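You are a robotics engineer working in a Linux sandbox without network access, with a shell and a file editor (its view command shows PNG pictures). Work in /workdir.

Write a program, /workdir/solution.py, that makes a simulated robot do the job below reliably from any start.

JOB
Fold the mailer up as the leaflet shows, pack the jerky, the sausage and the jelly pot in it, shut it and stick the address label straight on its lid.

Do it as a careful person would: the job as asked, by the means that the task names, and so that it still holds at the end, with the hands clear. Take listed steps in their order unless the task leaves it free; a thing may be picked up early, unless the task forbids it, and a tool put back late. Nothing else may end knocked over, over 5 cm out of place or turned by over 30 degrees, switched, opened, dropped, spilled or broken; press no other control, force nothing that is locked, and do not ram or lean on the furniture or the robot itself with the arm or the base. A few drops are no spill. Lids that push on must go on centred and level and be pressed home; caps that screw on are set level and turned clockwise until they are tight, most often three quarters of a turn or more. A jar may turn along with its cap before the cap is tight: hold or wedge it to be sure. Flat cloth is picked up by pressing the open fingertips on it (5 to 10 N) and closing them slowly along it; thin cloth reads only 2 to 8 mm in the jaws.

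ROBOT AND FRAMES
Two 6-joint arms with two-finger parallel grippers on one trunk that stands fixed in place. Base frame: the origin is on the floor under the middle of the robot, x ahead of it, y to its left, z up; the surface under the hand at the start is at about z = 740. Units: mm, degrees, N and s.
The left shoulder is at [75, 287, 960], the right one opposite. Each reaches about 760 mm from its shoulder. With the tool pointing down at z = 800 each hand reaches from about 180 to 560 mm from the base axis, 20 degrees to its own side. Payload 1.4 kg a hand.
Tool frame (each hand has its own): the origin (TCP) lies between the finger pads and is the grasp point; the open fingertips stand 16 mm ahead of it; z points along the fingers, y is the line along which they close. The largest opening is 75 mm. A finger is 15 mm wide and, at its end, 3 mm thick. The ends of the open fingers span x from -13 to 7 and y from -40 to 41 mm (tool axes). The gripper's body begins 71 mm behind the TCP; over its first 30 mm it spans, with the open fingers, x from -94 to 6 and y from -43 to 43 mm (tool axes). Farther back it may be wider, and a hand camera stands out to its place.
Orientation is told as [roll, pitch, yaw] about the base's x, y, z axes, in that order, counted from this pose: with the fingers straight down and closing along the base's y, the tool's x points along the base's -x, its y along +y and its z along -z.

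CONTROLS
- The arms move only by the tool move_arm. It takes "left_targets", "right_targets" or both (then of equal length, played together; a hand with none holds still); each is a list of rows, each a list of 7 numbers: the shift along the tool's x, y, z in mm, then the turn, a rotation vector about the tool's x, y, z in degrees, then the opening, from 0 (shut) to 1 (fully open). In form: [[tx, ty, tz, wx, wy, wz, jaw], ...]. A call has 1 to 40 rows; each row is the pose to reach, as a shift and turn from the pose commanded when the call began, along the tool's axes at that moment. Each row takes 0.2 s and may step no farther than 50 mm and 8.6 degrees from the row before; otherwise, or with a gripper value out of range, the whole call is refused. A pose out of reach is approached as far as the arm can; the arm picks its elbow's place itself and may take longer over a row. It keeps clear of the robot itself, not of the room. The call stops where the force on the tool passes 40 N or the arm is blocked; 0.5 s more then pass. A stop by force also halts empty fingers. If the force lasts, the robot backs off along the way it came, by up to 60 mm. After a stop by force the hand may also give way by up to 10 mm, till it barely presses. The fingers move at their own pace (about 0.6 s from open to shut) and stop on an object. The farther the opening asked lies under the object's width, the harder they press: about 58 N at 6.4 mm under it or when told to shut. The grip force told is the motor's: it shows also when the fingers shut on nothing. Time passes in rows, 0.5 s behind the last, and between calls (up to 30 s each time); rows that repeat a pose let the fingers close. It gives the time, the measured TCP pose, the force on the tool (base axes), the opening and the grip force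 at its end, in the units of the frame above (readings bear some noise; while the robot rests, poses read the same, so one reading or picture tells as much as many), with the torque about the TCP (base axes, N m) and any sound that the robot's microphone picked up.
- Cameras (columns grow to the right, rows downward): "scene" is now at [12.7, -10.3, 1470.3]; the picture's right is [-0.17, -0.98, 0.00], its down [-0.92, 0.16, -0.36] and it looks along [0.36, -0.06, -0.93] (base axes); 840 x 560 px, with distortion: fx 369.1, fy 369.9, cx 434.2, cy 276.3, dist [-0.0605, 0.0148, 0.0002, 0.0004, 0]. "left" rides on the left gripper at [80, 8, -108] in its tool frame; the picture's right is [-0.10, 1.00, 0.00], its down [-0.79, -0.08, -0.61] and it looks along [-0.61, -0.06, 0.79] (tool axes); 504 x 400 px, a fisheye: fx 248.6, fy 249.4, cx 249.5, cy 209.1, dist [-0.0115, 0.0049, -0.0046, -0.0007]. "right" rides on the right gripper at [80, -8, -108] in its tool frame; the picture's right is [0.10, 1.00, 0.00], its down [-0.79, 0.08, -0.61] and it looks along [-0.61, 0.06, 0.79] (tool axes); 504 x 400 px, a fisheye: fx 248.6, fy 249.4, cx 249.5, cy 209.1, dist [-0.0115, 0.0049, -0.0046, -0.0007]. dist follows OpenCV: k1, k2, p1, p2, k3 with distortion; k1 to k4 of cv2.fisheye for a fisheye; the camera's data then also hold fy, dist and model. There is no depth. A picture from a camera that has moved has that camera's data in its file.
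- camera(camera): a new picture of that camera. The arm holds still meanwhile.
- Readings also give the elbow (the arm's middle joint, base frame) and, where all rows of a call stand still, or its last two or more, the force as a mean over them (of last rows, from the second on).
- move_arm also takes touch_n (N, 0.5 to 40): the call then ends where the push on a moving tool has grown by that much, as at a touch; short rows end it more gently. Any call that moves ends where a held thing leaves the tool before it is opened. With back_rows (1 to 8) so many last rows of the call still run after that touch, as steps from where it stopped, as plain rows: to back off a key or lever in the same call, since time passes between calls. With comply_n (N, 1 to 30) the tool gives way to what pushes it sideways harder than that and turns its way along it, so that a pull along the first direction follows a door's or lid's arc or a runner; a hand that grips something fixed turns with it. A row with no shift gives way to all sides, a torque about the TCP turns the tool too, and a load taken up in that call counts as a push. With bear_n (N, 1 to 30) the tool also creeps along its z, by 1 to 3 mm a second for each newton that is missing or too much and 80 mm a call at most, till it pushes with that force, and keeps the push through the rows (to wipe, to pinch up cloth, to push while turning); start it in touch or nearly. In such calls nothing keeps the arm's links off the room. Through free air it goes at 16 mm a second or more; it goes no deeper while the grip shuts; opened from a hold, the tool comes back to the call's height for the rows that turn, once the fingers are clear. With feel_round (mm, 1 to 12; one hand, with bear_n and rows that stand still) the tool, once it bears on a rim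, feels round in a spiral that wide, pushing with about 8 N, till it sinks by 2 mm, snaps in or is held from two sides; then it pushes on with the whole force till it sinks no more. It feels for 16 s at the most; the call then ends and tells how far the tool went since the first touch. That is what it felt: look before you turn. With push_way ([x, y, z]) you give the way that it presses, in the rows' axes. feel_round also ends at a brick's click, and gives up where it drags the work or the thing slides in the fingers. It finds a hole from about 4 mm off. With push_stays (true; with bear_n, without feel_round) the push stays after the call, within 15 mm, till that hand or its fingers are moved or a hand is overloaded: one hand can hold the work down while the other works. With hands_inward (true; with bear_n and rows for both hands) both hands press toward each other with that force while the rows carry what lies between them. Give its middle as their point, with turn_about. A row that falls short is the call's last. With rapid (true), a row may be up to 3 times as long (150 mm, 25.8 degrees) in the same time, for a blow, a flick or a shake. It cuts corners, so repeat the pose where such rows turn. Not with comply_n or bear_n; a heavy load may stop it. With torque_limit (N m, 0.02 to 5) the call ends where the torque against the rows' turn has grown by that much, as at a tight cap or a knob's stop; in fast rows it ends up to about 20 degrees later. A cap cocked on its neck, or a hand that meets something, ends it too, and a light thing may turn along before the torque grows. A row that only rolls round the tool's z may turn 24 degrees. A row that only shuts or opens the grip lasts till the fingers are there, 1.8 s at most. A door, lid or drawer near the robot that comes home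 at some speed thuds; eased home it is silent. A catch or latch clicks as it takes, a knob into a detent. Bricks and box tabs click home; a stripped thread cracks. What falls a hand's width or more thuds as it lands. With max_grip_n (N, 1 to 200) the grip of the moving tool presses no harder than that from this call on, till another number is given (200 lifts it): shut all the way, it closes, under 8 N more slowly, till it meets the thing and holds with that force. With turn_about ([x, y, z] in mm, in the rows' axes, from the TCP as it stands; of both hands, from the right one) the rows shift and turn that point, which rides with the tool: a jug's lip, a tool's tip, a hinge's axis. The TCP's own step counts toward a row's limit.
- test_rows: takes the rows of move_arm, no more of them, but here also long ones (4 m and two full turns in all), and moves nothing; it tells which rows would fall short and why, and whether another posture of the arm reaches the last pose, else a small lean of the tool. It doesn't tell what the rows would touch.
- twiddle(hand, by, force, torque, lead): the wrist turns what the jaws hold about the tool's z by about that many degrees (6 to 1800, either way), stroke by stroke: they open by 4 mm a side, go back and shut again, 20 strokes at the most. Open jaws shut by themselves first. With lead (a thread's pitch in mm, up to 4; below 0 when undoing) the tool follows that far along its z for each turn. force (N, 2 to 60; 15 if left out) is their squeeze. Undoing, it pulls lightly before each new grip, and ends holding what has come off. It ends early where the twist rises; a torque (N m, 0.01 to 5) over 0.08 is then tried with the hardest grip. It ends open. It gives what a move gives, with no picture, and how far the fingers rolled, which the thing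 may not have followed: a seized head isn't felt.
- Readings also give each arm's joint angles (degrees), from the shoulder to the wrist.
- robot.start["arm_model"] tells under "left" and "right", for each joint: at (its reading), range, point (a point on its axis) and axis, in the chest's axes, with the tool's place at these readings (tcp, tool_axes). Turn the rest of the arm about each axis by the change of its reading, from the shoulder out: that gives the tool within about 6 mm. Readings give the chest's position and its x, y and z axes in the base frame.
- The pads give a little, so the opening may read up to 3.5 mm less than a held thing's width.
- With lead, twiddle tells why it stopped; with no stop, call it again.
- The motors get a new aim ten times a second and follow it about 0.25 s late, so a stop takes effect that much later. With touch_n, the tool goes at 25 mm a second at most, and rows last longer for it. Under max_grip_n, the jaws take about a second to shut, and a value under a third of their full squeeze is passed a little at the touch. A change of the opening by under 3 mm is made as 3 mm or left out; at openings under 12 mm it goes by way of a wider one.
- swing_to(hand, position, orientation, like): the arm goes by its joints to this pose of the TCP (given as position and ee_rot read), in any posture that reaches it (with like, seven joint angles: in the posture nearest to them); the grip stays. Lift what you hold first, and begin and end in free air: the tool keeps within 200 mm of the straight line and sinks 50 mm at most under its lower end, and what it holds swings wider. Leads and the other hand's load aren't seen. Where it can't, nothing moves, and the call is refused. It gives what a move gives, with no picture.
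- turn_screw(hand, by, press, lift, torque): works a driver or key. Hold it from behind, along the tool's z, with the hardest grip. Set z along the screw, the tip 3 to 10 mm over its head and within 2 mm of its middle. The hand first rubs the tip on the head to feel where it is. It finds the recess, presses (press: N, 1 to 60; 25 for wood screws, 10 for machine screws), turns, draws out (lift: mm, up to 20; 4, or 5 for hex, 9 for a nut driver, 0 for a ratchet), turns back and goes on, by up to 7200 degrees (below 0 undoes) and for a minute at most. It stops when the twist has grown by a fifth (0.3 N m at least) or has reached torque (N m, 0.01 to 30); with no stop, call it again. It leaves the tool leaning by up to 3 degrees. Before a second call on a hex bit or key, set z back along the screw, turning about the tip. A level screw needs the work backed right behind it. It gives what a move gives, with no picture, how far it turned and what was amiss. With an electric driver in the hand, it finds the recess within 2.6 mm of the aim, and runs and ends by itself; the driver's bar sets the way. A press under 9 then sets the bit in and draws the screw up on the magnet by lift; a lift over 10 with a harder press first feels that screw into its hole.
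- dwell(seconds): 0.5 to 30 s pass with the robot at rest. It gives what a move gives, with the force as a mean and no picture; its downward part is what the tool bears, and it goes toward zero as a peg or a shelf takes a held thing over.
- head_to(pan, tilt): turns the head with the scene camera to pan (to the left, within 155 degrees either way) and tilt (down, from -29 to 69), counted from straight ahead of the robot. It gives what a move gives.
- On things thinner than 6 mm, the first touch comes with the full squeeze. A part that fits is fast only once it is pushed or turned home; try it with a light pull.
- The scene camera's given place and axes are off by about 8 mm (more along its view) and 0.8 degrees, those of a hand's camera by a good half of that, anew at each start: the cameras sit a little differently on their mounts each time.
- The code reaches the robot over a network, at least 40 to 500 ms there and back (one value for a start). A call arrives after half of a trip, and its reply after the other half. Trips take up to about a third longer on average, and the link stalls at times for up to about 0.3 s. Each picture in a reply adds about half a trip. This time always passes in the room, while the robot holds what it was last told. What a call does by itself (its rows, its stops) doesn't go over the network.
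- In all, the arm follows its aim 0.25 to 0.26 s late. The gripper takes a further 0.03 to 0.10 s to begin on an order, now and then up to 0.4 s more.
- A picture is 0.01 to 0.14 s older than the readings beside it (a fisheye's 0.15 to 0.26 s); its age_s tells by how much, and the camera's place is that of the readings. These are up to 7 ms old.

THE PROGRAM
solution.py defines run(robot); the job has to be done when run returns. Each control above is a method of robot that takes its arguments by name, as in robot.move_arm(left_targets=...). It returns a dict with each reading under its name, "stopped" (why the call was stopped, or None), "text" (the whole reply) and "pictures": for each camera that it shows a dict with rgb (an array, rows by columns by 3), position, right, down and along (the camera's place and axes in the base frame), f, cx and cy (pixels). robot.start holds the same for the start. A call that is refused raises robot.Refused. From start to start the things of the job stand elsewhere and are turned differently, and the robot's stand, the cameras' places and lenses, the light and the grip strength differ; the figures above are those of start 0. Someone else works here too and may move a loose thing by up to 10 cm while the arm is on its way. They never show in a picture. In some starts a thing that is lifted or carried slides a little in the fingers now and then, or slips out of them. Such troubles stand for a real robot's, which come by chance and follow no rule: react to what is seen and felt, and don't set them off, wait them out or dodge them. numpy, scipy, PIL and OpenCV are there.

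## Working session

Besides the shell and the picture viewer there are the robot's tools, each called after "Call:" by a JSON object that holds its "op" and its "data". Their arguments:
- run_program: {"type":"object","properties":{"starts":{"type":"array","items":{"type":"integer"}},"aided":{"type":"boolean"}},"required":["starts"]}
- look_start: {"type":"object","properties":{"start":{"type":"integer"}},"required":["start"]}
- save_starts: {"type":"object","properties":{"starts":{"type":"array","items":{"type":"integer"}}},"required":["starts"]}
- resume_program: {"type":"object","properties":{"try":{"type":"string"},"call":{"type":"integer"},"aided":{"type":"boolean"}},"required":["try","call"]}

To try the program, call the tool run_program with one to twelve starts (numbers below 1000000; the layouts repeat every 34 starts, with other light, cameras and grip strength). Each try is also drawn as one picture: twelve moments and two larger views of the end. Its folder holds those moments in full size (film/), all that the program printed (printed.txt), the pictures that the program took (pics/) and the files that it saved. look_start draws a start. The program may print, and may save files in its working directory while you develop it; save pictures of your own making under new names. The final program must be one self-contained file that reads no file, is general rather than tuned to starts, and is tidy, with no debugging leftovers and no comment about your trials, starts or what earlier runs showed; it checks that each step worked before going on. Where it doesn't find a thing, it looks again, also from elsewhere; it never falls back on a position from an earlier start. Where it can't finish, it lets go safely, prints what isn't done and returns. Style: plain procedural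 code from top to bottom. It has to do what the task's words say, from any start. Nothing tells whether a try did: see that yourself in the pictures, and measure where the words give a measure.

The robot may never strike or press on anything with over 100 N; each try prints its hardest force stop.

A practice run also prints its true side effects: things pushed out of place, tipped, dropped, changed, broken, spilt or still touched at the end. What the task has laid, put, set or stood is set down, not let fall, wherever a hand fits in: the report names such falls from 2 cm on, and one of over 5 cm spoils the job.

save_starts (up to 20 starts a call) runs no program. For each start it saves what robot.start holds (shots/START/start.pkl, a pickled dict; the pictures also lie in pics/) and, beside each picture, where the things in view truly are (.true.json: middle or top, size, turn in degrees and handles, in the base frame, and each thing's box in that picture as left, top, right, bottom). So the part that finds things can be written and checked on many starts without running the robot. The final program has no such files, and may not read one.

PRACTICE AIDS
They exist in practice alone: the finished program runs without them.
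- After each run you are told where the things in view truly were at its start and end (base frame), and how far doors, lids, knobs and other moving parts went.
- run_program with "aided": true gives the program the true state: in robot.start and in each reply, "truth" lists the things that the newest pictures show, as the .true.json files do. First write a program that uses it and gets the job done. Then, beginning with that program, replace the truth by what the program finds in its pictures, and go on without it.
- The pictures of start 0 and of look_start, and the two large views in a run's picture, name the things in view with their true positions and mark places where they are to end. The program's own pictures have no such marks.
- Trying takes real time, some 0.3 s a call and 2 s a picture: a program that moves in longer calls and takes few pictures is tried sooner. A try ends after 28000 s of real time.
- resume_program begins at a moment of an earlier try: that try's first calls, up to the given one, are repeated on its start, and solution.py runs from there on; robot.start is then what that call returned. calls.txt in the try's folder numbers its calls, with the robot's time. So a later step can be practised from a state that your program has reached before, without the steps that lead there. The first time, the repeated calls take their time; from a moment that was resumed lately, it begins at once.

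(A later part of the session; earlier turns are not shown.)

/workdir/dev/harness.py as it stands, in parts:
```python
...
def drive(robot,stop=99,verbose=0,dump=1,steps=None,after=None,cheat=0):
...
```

View /workdir/dev/a.png

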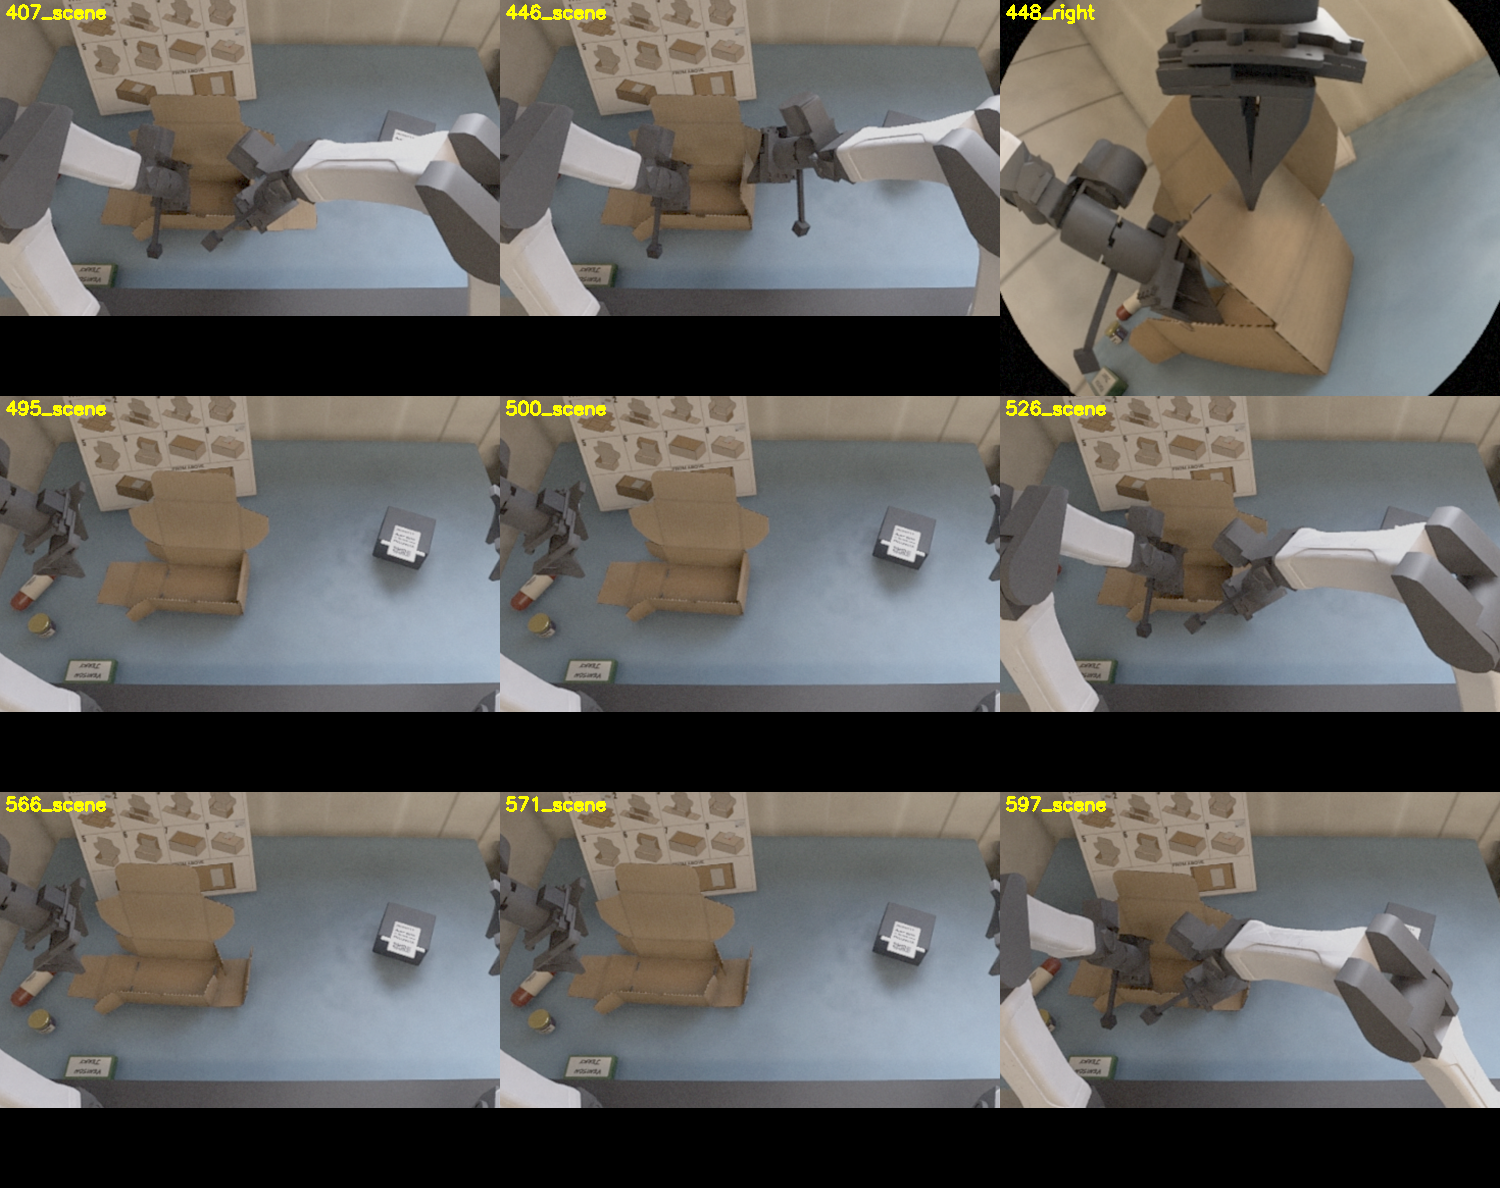

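View /workdir/dev/b.png

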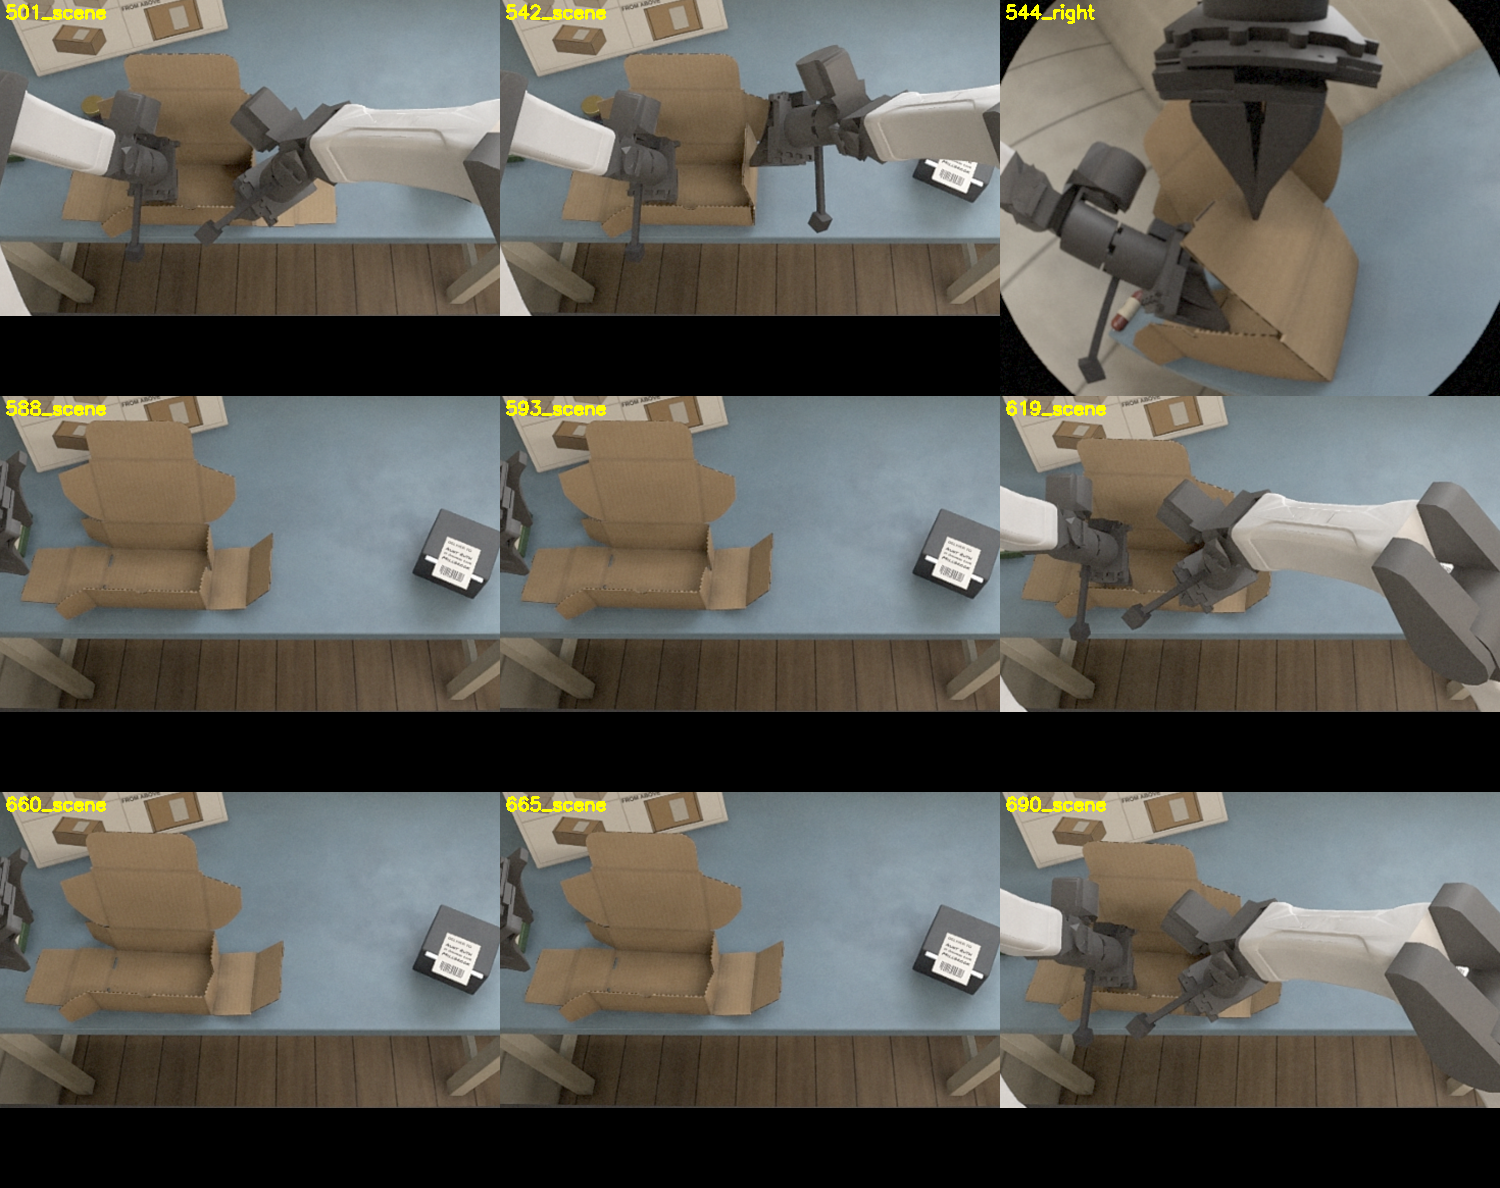

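View /workdir/dev/c.png

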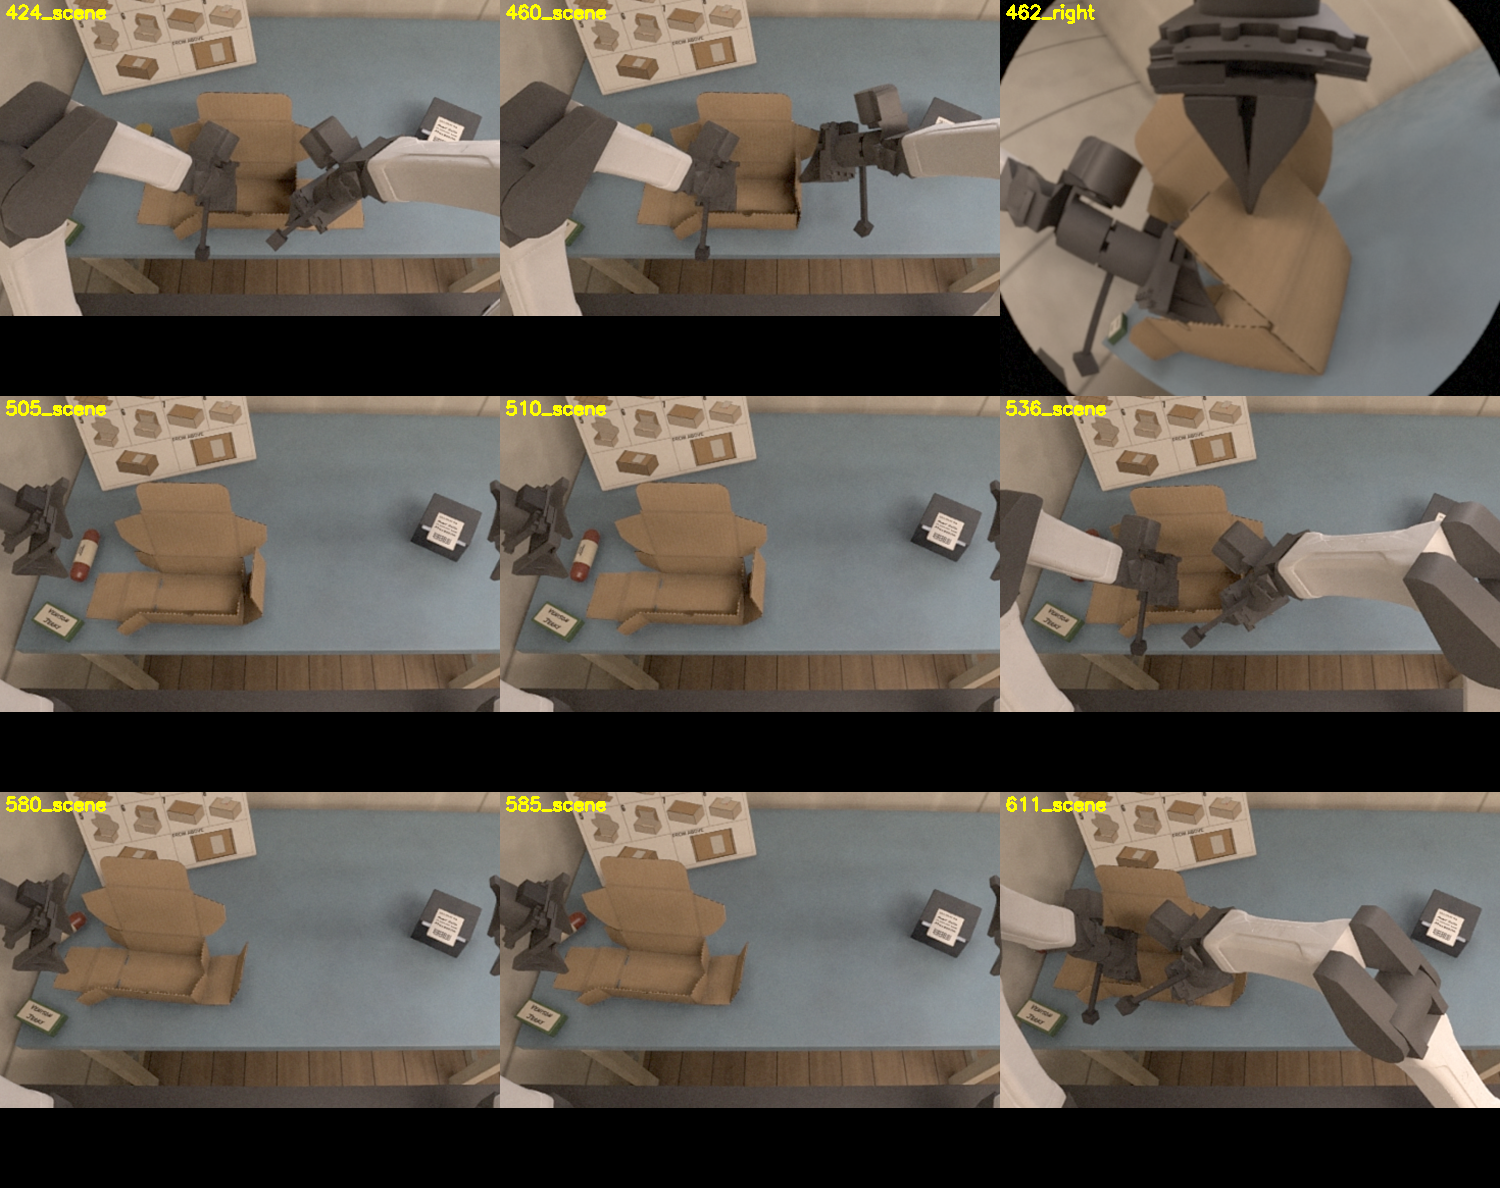

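View /workdir/dev/d.png

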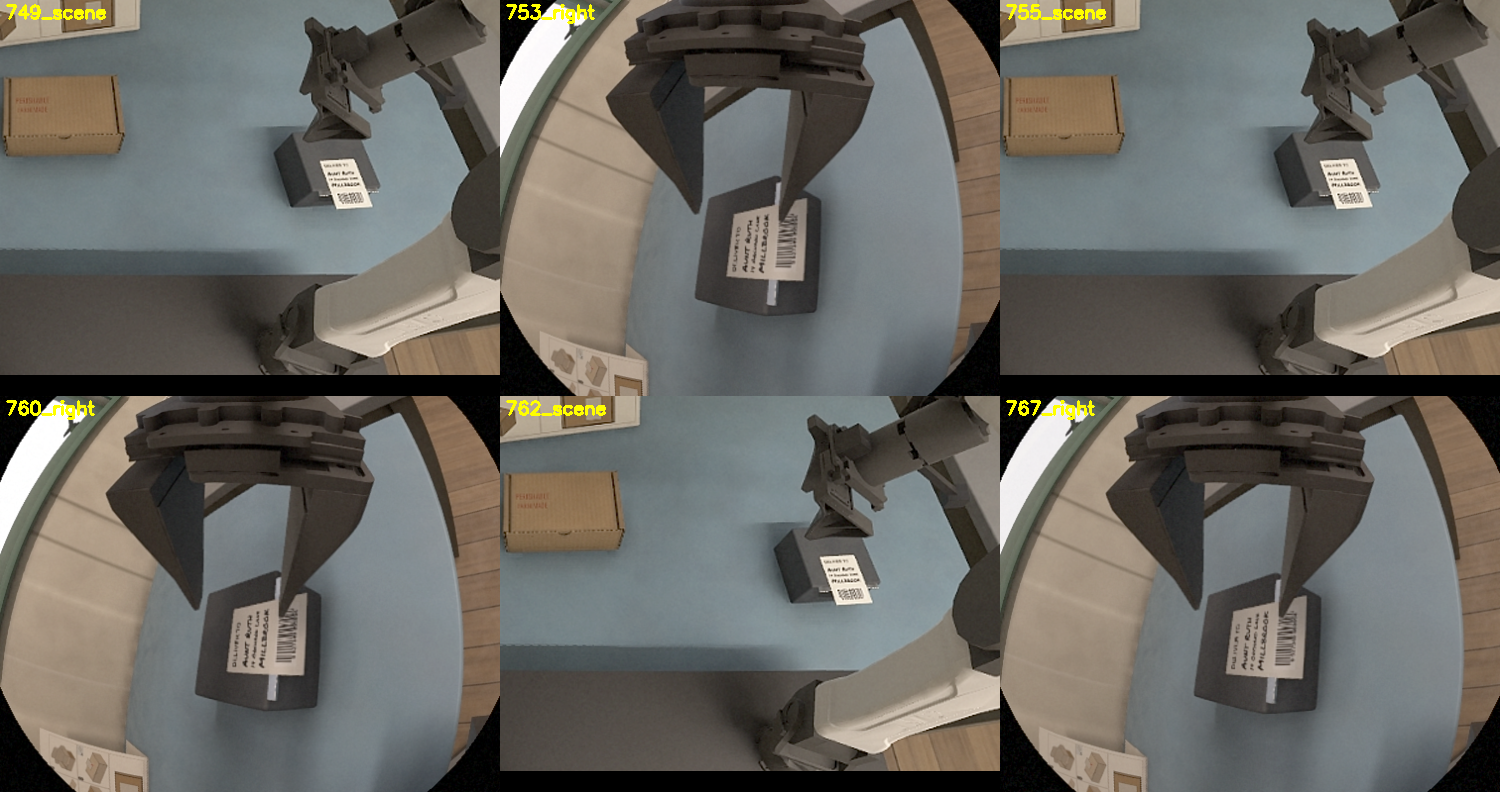

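```bash
cd /workdir; python - <<'EOF'
import glob,os
for s in (77,99,108,69,73,100,68):
    L=[l.split() for l in open(f'runs/118_start{s}/calls.txt')]
    names=[l[3] for l in L]; T=[float(l[1]) for l in L]
    # first lock: find pattern camera,dwell,camera followed by >=10 move_arm
    cams=[i for i,n in enumerate(names) if n=='camera']
    ids=sorted(int(os.path.basename(f).split('_')[0]) for f in glob.glob(f'runs/118_start{s}/pics/*.png'))
    c=[k for k in range(2,len(cams)-1) if cams[k]-cams[k-1]==2 and cams[k-1]-cams[k-2]>30 and cams[k+1]-cams[k]>12 and cams[k-2]-cams[k-3]==2 and cams[k-3]-cams[k-4]>15 and cams[k-3]-cams[k-4]<24]
    i=cams[c[0]]; print(s,i+1,' '.join(f"{names[j][0]}{T[j]-T[j-1]:.1f}" for j in range(i+1,cams[c[0]+1])))
EOF
cat runs/118_start92/pics/753_right.json | head -c 900
```

```text
77 408 m2.3 m3.5 m3.1 m2.2 m1.0 m0.9 m1.0 m1.2 m1.1 m0.8 m5.2 m1.6 m0.8 m2.5 m1.0 m1.2 m6.1 m0.8 m1.3 m1.9 m0.8 m0.8 m6.6 m0.7 m1.5 m1.8 m0.8 m1.3 m6.6 m0.8 m0.7 m2.3 m0.8 m0.8 m6.6 m0.7 m1.4 m2.1 m0.9 m2.0 m5.2 s0.8 m6.0 s0.8
99 502 m2.8 m3.6 m2.7 m2.8 m1.1 m1.1 m1.1 m1.8 m1.8 m1.5 m5.5 m1.1 m2.2 m0.9 m1.3 m1.8 m1.4 m5.9 m1.1 m3.3 m1.1 m0.9 m5.9 m1.1 m3.8 m1.1 m0.9 m5.9 m1.1 m3.8 m2.0 m1.4 m5.9 m1.1 m3.8 m1.1 m2.1 m5.2 s0.9 m6.1 s0.9
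108 418 m2.4 m3.1 m2.8 m2.2 m1.2 m1.0 m1.0 m1.0 m1.1 m0.8 m3.3 m0.9 m1.0 m1.1 m1.0 m0.8 m5.0 m1.0 m2.8 m1.1 m0.8 m5.0 m1.0 m2.8 m1.2 m0.8 m5.2 m1.0 m2.8 m1.0 m0.8 m5.0 m1.0 m2.8 m1.1 m2.0 m5.6 s0.8 m5.6 s0.9
{"position": [186.9, -456.2, 974.6], "right": [0.6745, 0.0737, 0.7345], "down": [-0.1702, -0.9527, 0.2519], "along": [0.7183, -0.295, -0.6301], "f": 248.6, "cx": 249.5, "cy": 209.1, "fy": 249.4, "dist": [-0.0115, 0.0049, -0.0046, -0.0007], "model": "fisheye", "age_s": 0.22}Traceback (most recent call last):
  File "<stdin>", line 9, in <module>
IndexError: list index out of range
```

```bash
cd /workdir; for r in runs/1{09,11,16}_*; do [ -f $r/log.txt ] && echo $r $(grep -m1 -A6 "right ears" $r/log.txt | grep -m1 -o "M[0-9]*,-\?[0-9]*" ) $(awk '/right ears/{f=1} f&&/M[0-9]/{match($0,/M[0-9]+,-?[0-9]+/); m=substr($0,RSTART,RLENGTH)} /roll_over/{print m; exit}' $r/log.txt) $(grep -c "left ears" $r/log.txt) $(awk '/roll_over/{print; n++} n==2{exit}' $r/log.txt | tail -1 | cut -c1-130); done
```

```text
runs/109_start0 M378,-28 1 387 roll_over:1502 rt=92 ri=18 r[88 -9 62]g72
runs/109_start10 M388,146 1 411 roll_over:1502 rt=94 ri=18 r[89 -8 62]g74
runs/109_start12 M385,40 1 387 roll_over:1502 rt=89 ri=20 r[ 87 -10 62]g72
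runs/109_start18 1 436 roll_over:1502 rt=94 ri=15 r[ 90 -10 62]g72
runs/109_start19 2 398 roll_over:1502 rt=92 ri=17 r[89 -9 62]g72
runs/109_start2 1 401 roll_over:1502 rt=94 ri=18 r[ 90 -11 62]g72
runs/109_start25 M378,-33 1 376 roll_over:1502 rt=92 ri=16 r[ 89 -10 63]g72
runs/109_start3 2 437 roll_over:1502 rt=94 ri=14 r[ 88 -10 62]g72
runs/109_start30 M394,71 1 391 roll_over:1502 rt=64 ri=49 r[90 -8 62]g72
runs/109_start31 M394,160 1 433 roll_over:1502 rt=91 ri=20 r[86 -7 62]g72
runs/109_start7 M388,-13 1 408 roll_over:1502 rt=61 ri=53 r[ 91 -12 61]g72
runs/109_start9 1 368 roll_over:1502 rt=90 ri=24 r[90 -6 61]g72
runs/111_start1 1 395 roll_over:1537 rt=60 ri=54 r[ 91 -12 62]g72
runs/111_start12 M382,39 1 388 roll_over:1537 rt=82 ri=29 r[89 -9 63]g72
runs/111_start16 M410,-33 1 458 roll_over:1537 rt=90 ri=18 r[ 87 -10 62]g72
runs/111_start19 1 389 roll_over:1537 rt=94 ri=16 r[ 87 -10 61]g72
runs/111_start25 1 378 roll_over:1537 rt=94 ri=14 r[ 90 -10 62]g72
runs/111_start29 M392,154 0 367 roll_over:1537 rt=85 ri=23 r[87 -7 63]g72
runs/111_start3 1 376 roll_over:1537 rt=83 ri=26 r[ 89 -11 62]g72
runs/111_start30 M393,71 1 386 roll_over:1537 rt=64 ri=48 r[90 -8 63]g72
runs/111_start33 M381,94 1 360 roll_over:1537 rt=60 ri=51 r[88 -9 63]g72
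runs/111_start5 M382,53 1 495 roll_over:1537 rt=83 ri=27 r[89 -8 62]g72
runs/111_start7 1 415 roll_over:1537 rt=86 ri=23 r[ 89 -10 62]g72
runs/111_start9 1 366 roll_over:1537 rt=95 ri=18 r[90 -5 62]g72
runs/116_start38 M387,10 M379,121 1 405 roll_over:1543 rt=89 ri=19 r[88 -7 63]g72
runs/116_start40 M389,-33 M388,60 0 394 roll_over:1543 rt=64 ri=49 r[88 -9 61]g72
runs/116_start42 M387,-39 M386,35 1 414 roll_over:1543 rt=85 ri=27 r[93 -9 62]g72
runs/116_start45 M384,-28 M378,96 1 376 roll_over:1543 rt=77 ri=33 r[87 -7 62]g72
runs/116_start47 M391,-36 M396,72 0 395 roll_over:1543 rt=64 ri=51 r[92 -7 62]g74
runs/116_start48 M384,-33 M376,89 0 361 roll_over:1543 rt=68 ri=47 r[89 -7 62]g72
runs/116_start49 M384,26 M376,65 0 501 roll_over:1543 rt=57 ri=56 r[87 -8 62]g72
runs/116_start51 M386,-27 M380,137 1 392 roll_over:1543 rt=87 ri=20 r[89 -6 65]g72
runs/116_start54 M383,-27 M383,29 1 420 roll_over:1543 rt=72 ri=41 r[ 88 -10 62]g72
runs/116_start55 M387,-28 M384,23 1 420 roll_over:1543 rbe=94 rt=73 ri=43 r[ 91 -11 61]g72
runs/116_start56 M385,-3 M383,16 1 431 roll_over:1543 rbe=92 rt=72 ri=40 r[ 89 -11 62]g72
runs/116_start57 M386,-21 M388,89 1 373 roll_over:1543 rt=93 ri=19 r[89 -8 62]g72
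```

```bash
cd /workdir; cat > solution.py <<'EOF'
import sys; sys.path.insert(0,'/workdir/dev')
from harness import *
from harness import drive
def run(robot): drive(robot,stop=7,verbose=1)
EOF
```

```text
(no output)
```

Call:
{"op": "run_program", "data": {"starts": [77,99,108,73,100,65], "aided": true}}

```text
start 77: the program ran to its end; ended at 687 s after 424 calls; force stops 1, the hardest at 40 N; side effects: none; picture: runs/119_start77/film.png
truly, at the start (base frame, mm): mailer middle [517.0, 17.0, 741.0], turned 119.0 degrees; jerky middle [211.0, 412.0, 750.0], turned 91.0 degrees; mailer inside top [514.0, 15.0, 743.0], turned 119.0 degrees; sausage middle [387.0, 369.0, 758.0], turned -44.0 degrees; jelly pot middle [311.0, 542.0, 759.0], turned -69.0 degrees; address label middle [492.0, -268.0, 815.0], turned -111.0 degrees; mailer right inner wall middle [413.0, 200.0, 741.0], turned to 0.0 degrees (shut 90.0, open 0.0); mailer right wall top middle [432.0, 168.0, 741.0], turned to 0.0 degrees (shut 90.0, open 0.0); mailer right outer wall middle [450.0, 135.0, 741.0], turned to 0.0 degrees (shut 90.0, open 0.0); label feeder middle [530.0, -282.0, 777.0], turned -111.0 degrees; mailer left lid wing middle [408.0, -178.0, 741.0], turned to 0.0 degrees (shut 90.0, open 0.0); mailer right back ear middle [373.0, 79.0, 741.0], turned to 0.0 degrees (shut 90.0, open 0.0); mailer right front ear middle [538.0, 172.0, 741.0], turned to -0.0 degrees (shut 90.0, open 0.0); mailer tuck flap middle [272.0, -122.0, 741.0], turned to -0.0 degrees (shut 90.0, open 0.0); mailer right lid wing middle [294.0, 23.0, 741.0], turned to 0.0 degrees (shut 90.0, open 0.0); mailer lid middle [351.0, -77.0, 741.0], turned to -0.0 degrees (shut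 90.0, open 0.0)
truly, at the end (base frame, mm): mailer middle [392.0, 185.0, 741.0], turned -90.0 degrees; jerky middle [211.0, 412.0, 750.0], turned 91.0 degrees; mailer inside top [396.0, 185.0, 743.0], turned -90.0 degrees; sausage middle [412.0, 592.0, 758.0], turned -29.0 degrees; jelly pot middle [311.0, 542.0, 759.0], turned -69.0 degrees; address label middle [492.0, -268.0, 815.0], turned -111.0 degrees; mailer left lid wing middle [472.0, 301.0, 869.0], turned to 0.1 degrees (shut 90.0, open 0.0); mailer left front ear middle [317.0, 307.0, 774.0], turned to -25.2 degrees (shut 90.0, open 0.0); mailer tuck flap middle [499.0, 186.0, 955.0], turned to -1.1 degrees (shut 90.0, open 0.0); mailer lid middle [473.0, 186.0, 868.0], turned to -13.5 degrees (shut 90.0, open 0.0); mailer left back ear middle [468.0, 307.0, 774.0], turned to -28.7 degrees (shut 90.0, open 0.0); mailer left wall top middle [391.0, 359.0, 742.0], turned to 0.0 degrees (shut 90.0, open 0.0); mailer left inner wall middle [391.0, 396.0, 742.0], turned to 0.0 degrees (shut 90.0, open 0.0); mailer left outer wall middle [391.0, 321.0, 741.0], turned to -0.0 degrees (shut 90.0, open 0.0); mailer front wall middle [329.0, 185.0, 776.0], turned to 87.5 degrees (shut 90.0, open 0.0); label feeder middle [530.0, -282.0, 777.0], turned -111.0 degrees
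truly, parts that move: mailer right inner wall turns from 90 (shut) to 0 (open) degrees: 0 at the start, 0 to 109.5 on the way, 85.3 at the end; mailer right wall top turns from 90 (shut) to 0 (open) degrees: 0 at the start, 0 to 98.4 on the way, 94.1 at the end; mailer right outer wall turns from 90 (shut) to 0 (open) degrees: 0 at the start, 0 to 90.4 on the way, 89.6 at the end; mailer left lid wing turns from 90 (shut) to 0 (open) degrees: 0 at the start, 0 to 0.1 on the way, 0.1 at the end; mailer right back ear turns from 90 (shut) to 0 (open) degrees: 0 at the start, -54.8 to 150.3 on the way, 89.4 at the end; mailer right front ear turns from 90 (shut) to 0 (open) degrees: -0 at the start, -47.9 to 153.2 on the way, 89.5 at the end; mailer tuck flap turns from 90 (shut) to 0 (open) degrees: -0 at the start, -1.3 to 3.5 on the way, -1.1 at the end; mailer right lid wing turns from 90 (shut) to 0 (open) degrees: 0 at the start, -1.2 to 10.3 on the way, 1.4 at the end
0@0 1@51 2@69 3@125 4@201 5@273 6@365 7@424 real 1048s

start 99: the program ran to its end; ended at 862 s after 507 calls; force stops 0; side effects: none; picture: runs/119_start99/film.png
truly, at the start (base frame, mm): mailer middle [457.0, 99.0, 741.0], turned -110.0 degrees; jerky middle [498.0, 506.0, 750.0], turned 81.0 degrees; mailer inside top [461.0, 98.0, 743.0], turned -110.0 degrees; sausage middle [473.0, 377.0, 758.0], turned 160.0 degrees; jelly pot middle [412.0, 509.0, 759.0], turned -9.0 degrees; address label middle [421.0, -286.0, 815.0], turned -117.0 degrees; label feeder middle [457.0, -304.0, 777.0], turned -117.0 degrees; mailer right inner wall middle [387.0, -99.0, 741.0], turned to 0.0 degrees (shut 90.0, open 0.0); mailer right wall top middle [399.0, -64.0,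 741.0], turned to 0.0 degrees (shut 90.0, open 0.0); mailer right outer wall middle [412.0, -28.0, 741.0], turned to 0.0 degrees (shut 90.0, open 0.0); mailer right back ear middle [505.0, -50.0, 741.0], turned to 0.0 degrees (shut 90.0, open 0.0); mailer right front ear middle [326.0, 13.0, 741.0], turned to -0.0 degrees (shut 90.0, open 0.0)
truly, at the end (base frame, mm): mailer middle [413.0, 167.0, 741.0], turned -89.0 degrees; jerky middle [521.0, 537.0, 750.0], turned 6.0 degrees; mailer inside top [417.0, 167.0, 743.0], turned -89.0 degrees; sausage middle [406.0, 612.0, 758.0], turned -169.0 degrees; jelly pot middle [579.0, 383.0, 759.0], turned 47.0 degrees; address label middle [421.0, -286.0, 815.0], turned -117.0 degrees; mailer left lid wing middle [488.0, 283.0, 869.0], turned to 0.1 degrees (shut 90.0, open 0.0); mailer left front ear middle [339.0, 289.0, 774.0], turned to -20.4 degrees (shut 90.0, open 0.0); label feeder middle [457.0, -304.0, 777.0], turned -117.0 degrees; mailer left inner wall middle [410.0, 377.0, 742.0], turned to 0.2 degrees (shut 90.0, open 0.0); mailer left wall top middle [411.0, 340.0, 742.0], turned to 0.2 degrees (shut 90.0, open 0.0); mailer tuck flap middle [512.0, 168.0, 957.0], turned to -1.1 degrees (shut 90.0, open 0.0); mailer left outer wall middle [411.0, 302.0, 742.0], turned to 0.0 degrees (shut 90.0, open 0.0); mailer left back ear middle [487.0, 289.0, 774.0], turned to -28.4 degrees (shut 90.0, open 0.0); mailer lid middle [490.0, 168.0, 869.0], turned to -12.4 degrees (shut 90.0, open 0.0); mailer front wall middle [351.0, 165.0, 776.0], turned to 87.8 degrees (shut 90.0, open 0.0)
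truly, parts that move: mailer right inner wall turns from 90 (shut) to 0 (open) degrees: 0 at the start, 0 to 110.7 on the way, 85.4 at the end; mailer right wall top turns from 90 (shut) to 0 (open) degrees: 0 at the start, 0 to 99.1 on the way, 94 at the end; mailer right outer wall turns from 90 (shut) to 0 (open) degrees: 0 at the start, 0 to 90.3 on the way, 89.6 at the end; mailer right back ear turns from 90 (shut) to 0 (open) degrees: 0 at the start, -53.1 to 153.3 on the way, 91.1 at the end; mailer right front ear turns from 90 (shut) to 0 (open) degrees: -0 at the start, -40.2 to 151.3 on the way, 89.5 at the end; mailer left front ear turns from 90 (shut) to 0 (open) degrees: -0 at the start, -40.2 to -0 on the way, -20.4 at the end; mailer left inner wall turns from 90 (shut) to 0 (open) degrees: 0 at the start, 0 to 0.2 on the way, 0.2 at the end; mailer left wall top turns from 90 (shut) to 0 (open) degrees: 0 at the start, -0.1 to 0.2 on the way, 0.2 at the end
0@0 1@51 2@101 3@209 4@283 5@358 6@450 7@507 real 1165s

start 108: the program ran to its end; ended at 952 s after 545 calls; force stops 1, the hardest at 44 N; side effects: parcel box is still touched; picture: runs/119_start108/film.png
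truly, at the start (base frame, mm): mailer middle [382.0, -46.0, 741.0], turned -109.0 degrees; jerky middle [618.0, 131.0, 750.0], turned -161.0 degrees; mailer inside top [386.0, -47.0, 743.0], turned -109.0 degrees; sausage middle [450.0, 289.0, 758.0], turned 162.0 degrees; jelly pot middle [629.0, 286.0, 759.0], turned -56.0 degrees; address label middle [522.0, -374.0, 815.0], turned -120.0 degrees; mailer front wall middle [292.0, -14.0, 741.0], turned to 0.0 degrees (shut 90.0, open 0.0); mailer right front ear middle [251.0, -132.0, 741.0], turned to -0.0 degrees (shut 90.0, open 0.0); mailer right outer wall middle [337.0, -174.0, 741.0], turned to 0.0 degrees (shut 90.0, open 0.0); mailer right wall top middle [324.0, -209.0, 741.0], turned to 0.0 degrees (shut 90.0, open 0.0); mailer back wall middle [473.0, -78.0, 741.0], turned to -0.0 degrees (shut 90.0, open 0.0); mailer right back ear middle [430.0, -195.0, 741.0], turned to 0.0 degrees (shut 90.0, open 0.0); mailer right inner wall middle [312.0, -245.0, 741.0], turned to 0.0 degrees (shut 90.0, open 0.0); mailer left front ear middle [334.0, 104.0, 741.0], turned to -0.0 degrees (shut 90.0, open 0.0); mailer left outer wall middle [427.0, 82.0, 741.0], turned to 0.0 degrees (shut 90.0, open 0.0); mailer left back ear middle [513.0, 41.0, 741.0], turned to 0.0 degrees (shut 90.0, open 0.0)
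truly, at the end (base frame, mm): mailer middle [513.0, 238.0, 760.0], turned -104.0 degrees; jerky middle [330.0, 474.0, 750.0], turned -116.0 degrees; mailer inside top [517.0, 238.0, 763.0], turned -104.0 degrees; sausage middle [493.0, 454.0, 758.0], turned 178.0 degrees; jelly pot middle [605.0, 346.0, 759.0], turned -102.0 degrees; address label middle [522.0, -374.0, 815.0], turned -120.0 degrees; mailer front wall middle [445.0, 256.0, 775.0], turned to 85.8 degrees (shut 90.0, open 0.0); mailer left outer wall middle [544.0, 369.0, 772.0], turned to 16.3 degrees (shut 90.0, open 0.0); mailer back wall middle [570.0, 223.0, 812.0], turned to 74.1 degrees (shut 90.0, open 0.0); mailer left front ear middle [463.0, 377.0, 772.0], turned to -28.0 degrees (shut 90.0, open 0.0); mailer left back ear middle [610.0, 340.0, 813.0], turned to -19.1 degrees (shut 90.0, open 0.0); mailer left wall top middle [550.0, 405.0, 783.0], turned to 1.5 degrees (shut 90.0, open 0.0); mailer right back ear middle [519.0, 134.0, 808.0], turned to 87.4 degrees (shut 90.0, open 0.0); mailer lid middle [579.0, 219.0, 905.0], turned to -9.6 degrees (shut 90.0, open 0.0); mailer left inner wall middle [555.0, 439.0, 795.0], turned to 0.9 degrees (shut 90.0, open 0.0); mailer right front ear middle [443.0, 147.0, 782.0], turned to 73.1 degrees (shut 90.0, open 0.0)
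truly, parts that move: mailer front wall turns from 90 (shut) to 0 (open) degrees: 0 at the start, 0 to 153.9 on the way, 85.8 at the end; mailer right front ear turns from 90 (shut) to 0 (open) degrees: -0 at the start, -54.8 to 152.2 on the way, 73.1 at the end; mailer right outer wall turns from 90 (shut) to 0 (open) degrees: 0 at the start, 0 to 90.3 on the way, 22.8 at the end; mailer right wall top turns from 90 (shut) to 0 (open) degrees: 0 at the start, 0 to 79 on the way, 36.4 at the end; mailer back wall turns from 90 (shut) to 0 (open) degrees: -0 at the start, -0.1 to 151.5 on the way, 74.1 at the end; mailer right back ear turns from 90 (shut) to 0 (open) degrees: 0 at the start, -46.3 to 147.9 on the way, 87.4 at the end; mailer right inner wall turns from 90 (shut) to 0 (open) degrees: 0 at the start, 0 to 27.9 on the way, 12.8 at the end; mailer left front ear turns from 90 (shut) to 0 (open) degrees: -0 at the start, -54.8 to -0 on the way, -28 at the end
0@0 1@51 2@97 3@142 4@214 5@293 6@385 FAILURE the left hand did not get down to the floor of the mailer real 1347s

start 73: the program ran to its end; ended at 742 s after 437 calls; force stops 0; side effects: none; picture: runs/119_start73/film.png
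truly, at the start (base frame, mm): mailer middle [406.0, -83.0, 741.0], turned -65.0 degrees; jerky middle [456.0, 217.0, 750.0], turned 117.0 degrees; mailer inside top [410.0, -81.0, 743.0], turned -65.0 degrees; sausage middle [351.0, 306.0, 758.0], turned 87.0 degrees; jelly pot middle [439.0, 452.0, 759.0], turned -22.0 degrees; address label middle [381.0, -388.0, 815.0], turned -119.0 degrees; mailer front wall middle [319.0, -123.0, 741.0], turned to 0.0 degrees (shut 90.0, open 0.0); mailer left front ear middle [268.0, -9.0, 741.0], turned to -0.0 degrees (shut 90.0, open 0.0); mailer left outer wall middle [349.0, 40.0, 741.0], turned to 0.0 degrees (shut 90.0, open 0.0); mailer left inner wall middle [318.0, 108.0, 741.0], turned to 0.0 degrees (shut 90.0, open 0.0); mailer right front ear middle [372.0, -236.0, 741.0], turned to -0.0 degrees (shut 90.0, open 0.0); mailer left wall top middle [333.0, 75.0, 741.0], turned to 0.0 degrees (shut 90.0, open 0.0); mailer back wall middle [493.0, -43.0, 741.0], turned to -0.0 degrees (shut 90.0, open 0.0); mailer right outer wall middle [463.0, -206.0, 741.0], turned to 0.0 degrees (shut 90.0, open 0.0); mailer left back ear middle [440.0, 70.0, 741.0], turned to 0.0 degrees (shut 90.0, open 0.0); mailer right wall top middle [479.0, -240.0, 741.0], turned to 0.0 degrees (shut 90.0, open 0.0)
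truly, at the end (base frame, mm): mailer middle [386.0, 58.0, 741.0], turned -89.0 degrees; jerky middle [437.0, 554.0, 750.0], turned 162.0 degrees; mailer inside top [390.0, 58.0, 743.0], turned -89.0 degrees; sausage middle [307.0, 424.0, 758.0], turned 72.0 degrees; jelly pot middle [439.0, 452.0, 759.0], turned -22.0 degrees; address label middle [381.0, -388.0, 815.0], turned -119.0 degrees; label feeder middle [417.0, -408.0, 777.0], turned -119.0 degrees; mailer left lid wing middle [460.0, 175.0, 870.0], turned to 0.1 degrees (shut 90.0, open 0.0); mailer left inner wall middle [382.0, 269.0, 742.0], turned to 0.1 degrees (shut 90.0, open 0.0); mailer left wall top middle [383.0, 232.0, 742.0], turned to -0.0 degrees (shut 90.0, open 0.0); mailer left front ear middle [307.0, 178.0, 775.0], turned to -33.5 degrees (shut 90.0, open 0.0); mailer left outer wall middle [383.0, 194.0, 742.0], turned to 0.1 degrees (shut 90.0, open 0.0); mailer left back ear middle [458.0, 182.0, 774.0], turned to -25.7 degrees (shut 90.0, open 0.0); mailer tuck flap middle [482.0, 60.0, 958.0], turned to -1.2 degrees (shut 90.0, open 0.0); mailer lid middle [462.0, 59.0, 869.0], turned to -10.0 degrees (shut 90.0, open 0.0); mailer right lid wing middle [463.0, -56.0, 870.0], turned to 1.4 degrees (shut 90.0, open 0.0)
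truly, parts that move: mailer front wall turns from 90 (shut) to 0 (open) degrees: 0 at the start, 0 to 155.6 on the way, 90.9 at the end; mailer left front ear turns from 90 (shut) to 0 (open) degrees: -0 at the start, -60.6 to 0.1 on the way, -33.5 at the end; mailer left outer wall turns from 90 (shut) to 0 (open) degrees: 0 at the start, 0 to 0.1 on the way, 0.1 at the end; mailer left inner wall turns from 90 (shut) to 0 (open) degrees: 0 at the start, 0 to 0.1 on the way, 0.1 at the end; mailer right front ear turns from 90 (shut) to 0 (open) degrees: -0 at the start, -60.6 to 149 on the way, 89.6 at the end; mailer left wall top turns from 90 (shut) to 0 (open) degrees: 0 at the start, 0 to 0 on the way, -0 at the end; mailer back wall turns from 90 (shut) to 0 (open) degrees: -0 at the start, -0 to 152.6 on the way, 87.9 at the end; mailer right outer wall turns from 90 (shut) to 0 (open) degrees: 0 at the start, 0 to 90.3 on the way, 89.6 at the end
0@0 1@51 2@101 3@138 4@210 5@285 6@377 7@437 real 1052s

start 100: the program ran to its end; ended at 856 s after 461 calls; force stops 0; side effects: none; picture: runs/119_start100/film.png
truly, at the start (base frame, mm): mailer middle [436.0, 2.0, 741.0], turned -131.0 degrees; jerky middle [381.0, 434.0, 750.0], turned 101.0 degrees; mailer inside top [439.0, 0.0, 743.0], turned -131.0 degrees; sausage middle [556.0, 266.0, 758.0], turned -154.0 degrees; jelly pot middle [275.0, 242.0, 759.0], turned 168.0 degrees; address label middle [535.0, -410.0, 815.0], turned -80.0 degrees; mailer right outer wall middle [347.0, -100.0, 741.0], turned to 0.0 degrees (shut 90.0, open 0.0); mailer right wall top middle [322.0, -129.0, 741.0], turned to 0.0 degrees (shut 90.0, open 0.0); mailer right front ear middle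 [282.0, -30.0, 741.0], turned to -0.0 degrees (shut 90.0, open 0.0); mailer right inner wall middle [298.0, -157.0, 741.0], turned to 0.0 degrees (shut 90.0, open 0.0); mailer right back ear middle [426.0, -154.0, 741.0], turned to 0.0 degrees (shut 90.0, open 0.0); mailer front wall middle [364.0, 65.0, 741.0], turned to 0.0 degrees (shut 90.0, open 0.0); mailer back wall middle [509.0, -61.0, 741.0], turned to -0.0 degrees (shut 90.0, open 0.0); mailer left front ear middle [446.0, 159.0, 741.0], turned to -0.0 degrees (shut 90.0, open 0.0); mailer right lid wing middle [505.0, -210.0, 741.0], turned to 0.0 degrees (shut 90.0, open 0.0); mailer lid middle [580.0, -122.0, 741.0], turned to -0.0 degrees (shut 90.0, open 0.0)
truly, at the end (base frame, mm): mailer middle [394.0, 35.0, 741.0], turned -89.0 degrees; jerky middle [322.0, 468.0, 750.0], turned 27.0 degrees; mailer inside top [398.0, 35.0, 743.0], turned -89.0 degrees; sausage middle [461.0, 511.0, 758.0], turned 146.0 degrees; jelly pot middle [294.0, 345.0, 759.0], turned 168.0 degrees; address label middle [535.0, -410.0, 815.0], turned -80.0 degrees; mailer left lid wing middle [468.0, 152.0, 870.0], turned to 0.0 degrees (shut 90.0, open 0.0); mailer left inner wall middle [390.0, 245.0, 742.0], turned to 0.3 degrees (shut 90.0, open 0.0); mailer left wall top middle [390.0, 208.0, 742.0], turned to 0.2 degrees (shut 90.0, open 0.0); mailer left front ear middle [315.0, 153.0, 775.0], turned to -34.1 degrees (shut 90.0, open 0.0); label feeder middle [575.0, -403.0, 777.0], turned -80.0 degrees; mailer left outer wall middle [391.0, 170.0, 742.0], turned to 0.1 degrees (shut 90.0, open 0.0); mailer left back ear middle [465.0, 159.0, 774.0], turned to -23.9 degrees (shut 90.0, open 0.0); mailer right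 lid wing middle [472.0, -79.0, 870.0], turned to 1.4 degrees (shut 90.0, open 0.0); mailer right wall top middle [396.0, -63.0, 810.0], turned to 93.9 degrees (shut 90.0, open 0.0); mailer right outer wall middle [396.0, -66.0, 776.0], turned to 89.6 degrees (shut 90.0, open 0.0)
truly, parts that move: mailer right outer wall turns from 90 (shut) to 0 (open) degrees: 0 at the start, 0 to 90.3 on the way, 89.6 at the end; mailer right wall top turns from 90 (shut) to 0 (open) degrees: 0 at the start, -0.1 to 98.9 on the way, 93.9 at the end; mailer right front ear turns from 90 (shut) to 0 (open) degrees: -0 at the start, -62.1 to 148.7 on the way, 89.6 at the end; mailer right inner wall turns from 90 (shut) to 0 (open) degrees: 0 at the start, 0 to 109.8 on the way, 85.5 at the end; mailer right back ear turns from 90 (shut) to 0 (open) degrees: 0 at the start, -49.8 to 151.9 on the way, 89.5 at the end; mailer front wall turns from 90 (shut) to 0 (open) degrees: 0 at the start, 0 to 156.1 on the way, 90.9 at the end; mailer back wall turns from 90 (shut) to 0 (open) degrees: -0 at the start, -0 to 152.5 on the way, 87.9 at the end; mailer left front ear turns from 90 (shut) to 0 (open) degrees: -0 at the start, -62.1 to 0.1 on the way, -34.1 at the end
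0@0 1@51 2@97 3@160 4@231 5@305 6@397 7@461 real 1197s

start 65: the program ran to its end; ended at 847 s after 530 calls; force stops 0; side effects: none; picture: runs/119_start65/film.png
truly, at the start (base frame, mm): mailer middle [457.0, 99.0, 741.0], turned -110.0 degrees; jerky middle [498.0, 506.0, 750.0], turned 81.0 degrees; mailer inside top [461.0, 98.0, 743.0], turned -110.0 degrees; sausage middle [473.0, 377.0, 758.0], turned 160.0 degrees; jelly pot middle [412.0, 509.0, 759.0], turned -9.0 degrees; address label middle [421.0, -286.0, 815.0], turned -117.0 degrees; label feeder middle [457.0, -304.0, 777.0], turned -117.0 degrees; mailer left front ear middle [410.0, 249.0, 741.0], turned to -0.0 degrees (shut 90.0, open 0.0); mailer front wall middle [367.0, 132.0, 741.0], turned to 0.0 degrees (shut 90.0, open 0.0); mailer left outer wall middle [503.0, 227.0, 741.0], turned to 0.0 degrees (shut 90.0, open 0.0); mailer left wall top middle [516.0, 263.0, 741.0], turned to 0.0 degrees (shut 90.0, open 0.0); mailer left inner wall middle [528.0, 298.0, 741.0], turned to 0.0 degrees (shut 90.0, open 0.0); mailer right inner wall middle [387.0, -99.0, 741.0], turned to 0.0 degrees (shut 90.0, open 0.0); mailer right wall top middle [399.0, -64.0, 741.0], turned to 0.0 degrees (shut 90.0, open 0.0); mailer right front ear middle [326.0, 13.0, 741.0], turned to -0.0 degrees (shut 90.0, open 0.0); mailer left back ear middle [589.0, 186.0, 741.0], turned to 0.0 degrees (shut 90.0, open 0.0)
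truly, at the end (base frame, mm): mailer middle [395.0, 160.0, 741.0], turned -89.0 degrees; jerky middle [504.0, 559.0, 750.0], turned -39.0 degrees; mailer inside top [399.0, 160.0, 743.0], turned -89.0 degrees; sausage middle [383.0, 607.0, 758.0], turned -139.0 degrees; jelly pot middle [552.0, 391.0, 759.0], turned -69.0 degrees; address label middle [421.0, -286.0, 815.0], turned -117.0 degrees; mailer left lid wing middle [471.0, 277.0, 869.0], turned to 0.1 degrees (shut 90.0, open 0.0); mailer left front ear middle [319.0, 281.0, 775.0], turned to -26.7 degrees (shut 90.0, open 0.0); label feeder middle [457.0, -304.0, 777.0], turned -117.0 degrees; mailer left inner wall middle [391.0, 371.0, 742.0], turned to 0.1 degrees (shut 90.0, open 0.0); mailer left wall top middle [392.0, 334.0, 742.0], turned to -0.0 degrees (shut 90.0, open 0.0); mailer tuck flap middle [494.0, 162.0, 957.0], turned to -1.3 degrees (shut 90.0, open 0.0); mailer left back ear middle [465.0, 285.0, 774.0], turned to -21.9 degrees (shut 90.0, open 0.0); mailer left outer wall middle [392.0, 296.0, 742.0], turned to 0.0 degrees (shut 90.0, open 0.0); mailer lid middle [472.0, 162.0, 869.0], turned to -11.6 degrees (shut 90.0, open 0.0); mailer front wall middle [334.0, 159.0, 776.0], turned to 90.9 degrees (shut 90.0, open 0.0)
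truly, parts that move: mailer left front ear turns from 90 (shut) to 0 (open) degrees: -0 at the start, -49.8 to -0 on the way, -26.7 at the end; mailer front wall turns from 90 (shut) to 0 (open) degrees: 0 at the start, 0 to 152.4 on the way, 90.9 at the end; mailer left outer wall turns from 90 (shut) to 0 (open) degrees: 0 at the start, -0.6 to 0.6 on the way, 0 at the end; mailer left wall top turns from 90 (shut) to 0 (open) degrees: 0 at the start, -0.1 to 0 on the way, -0 at the end; mailer left inner wall turns from 90 (shut) to 0 (open) degrees: 0 at the start, 0 to 0.1 on the way, 0.1 at the end; mailer right inner wall turns from 90 (shut) to 0 (open) degrees: 0 at the start, 0 to 112.5 on the way, 85.6 at the end; mailer right wall top turns from 90 (shut) to 0 (open) degrees: 0 at the start, 0 to 99.1 on the way, 93.8 at the end; mailer right front ear turns from 90 (shut) to 0 (open) degrees: -0 at the start, -49.8 to 149.7 on the way, 89.6 at the end
0@0 1@51 2@107 3@179 4@306 5@380 6@472 7@530 real 1154s
```

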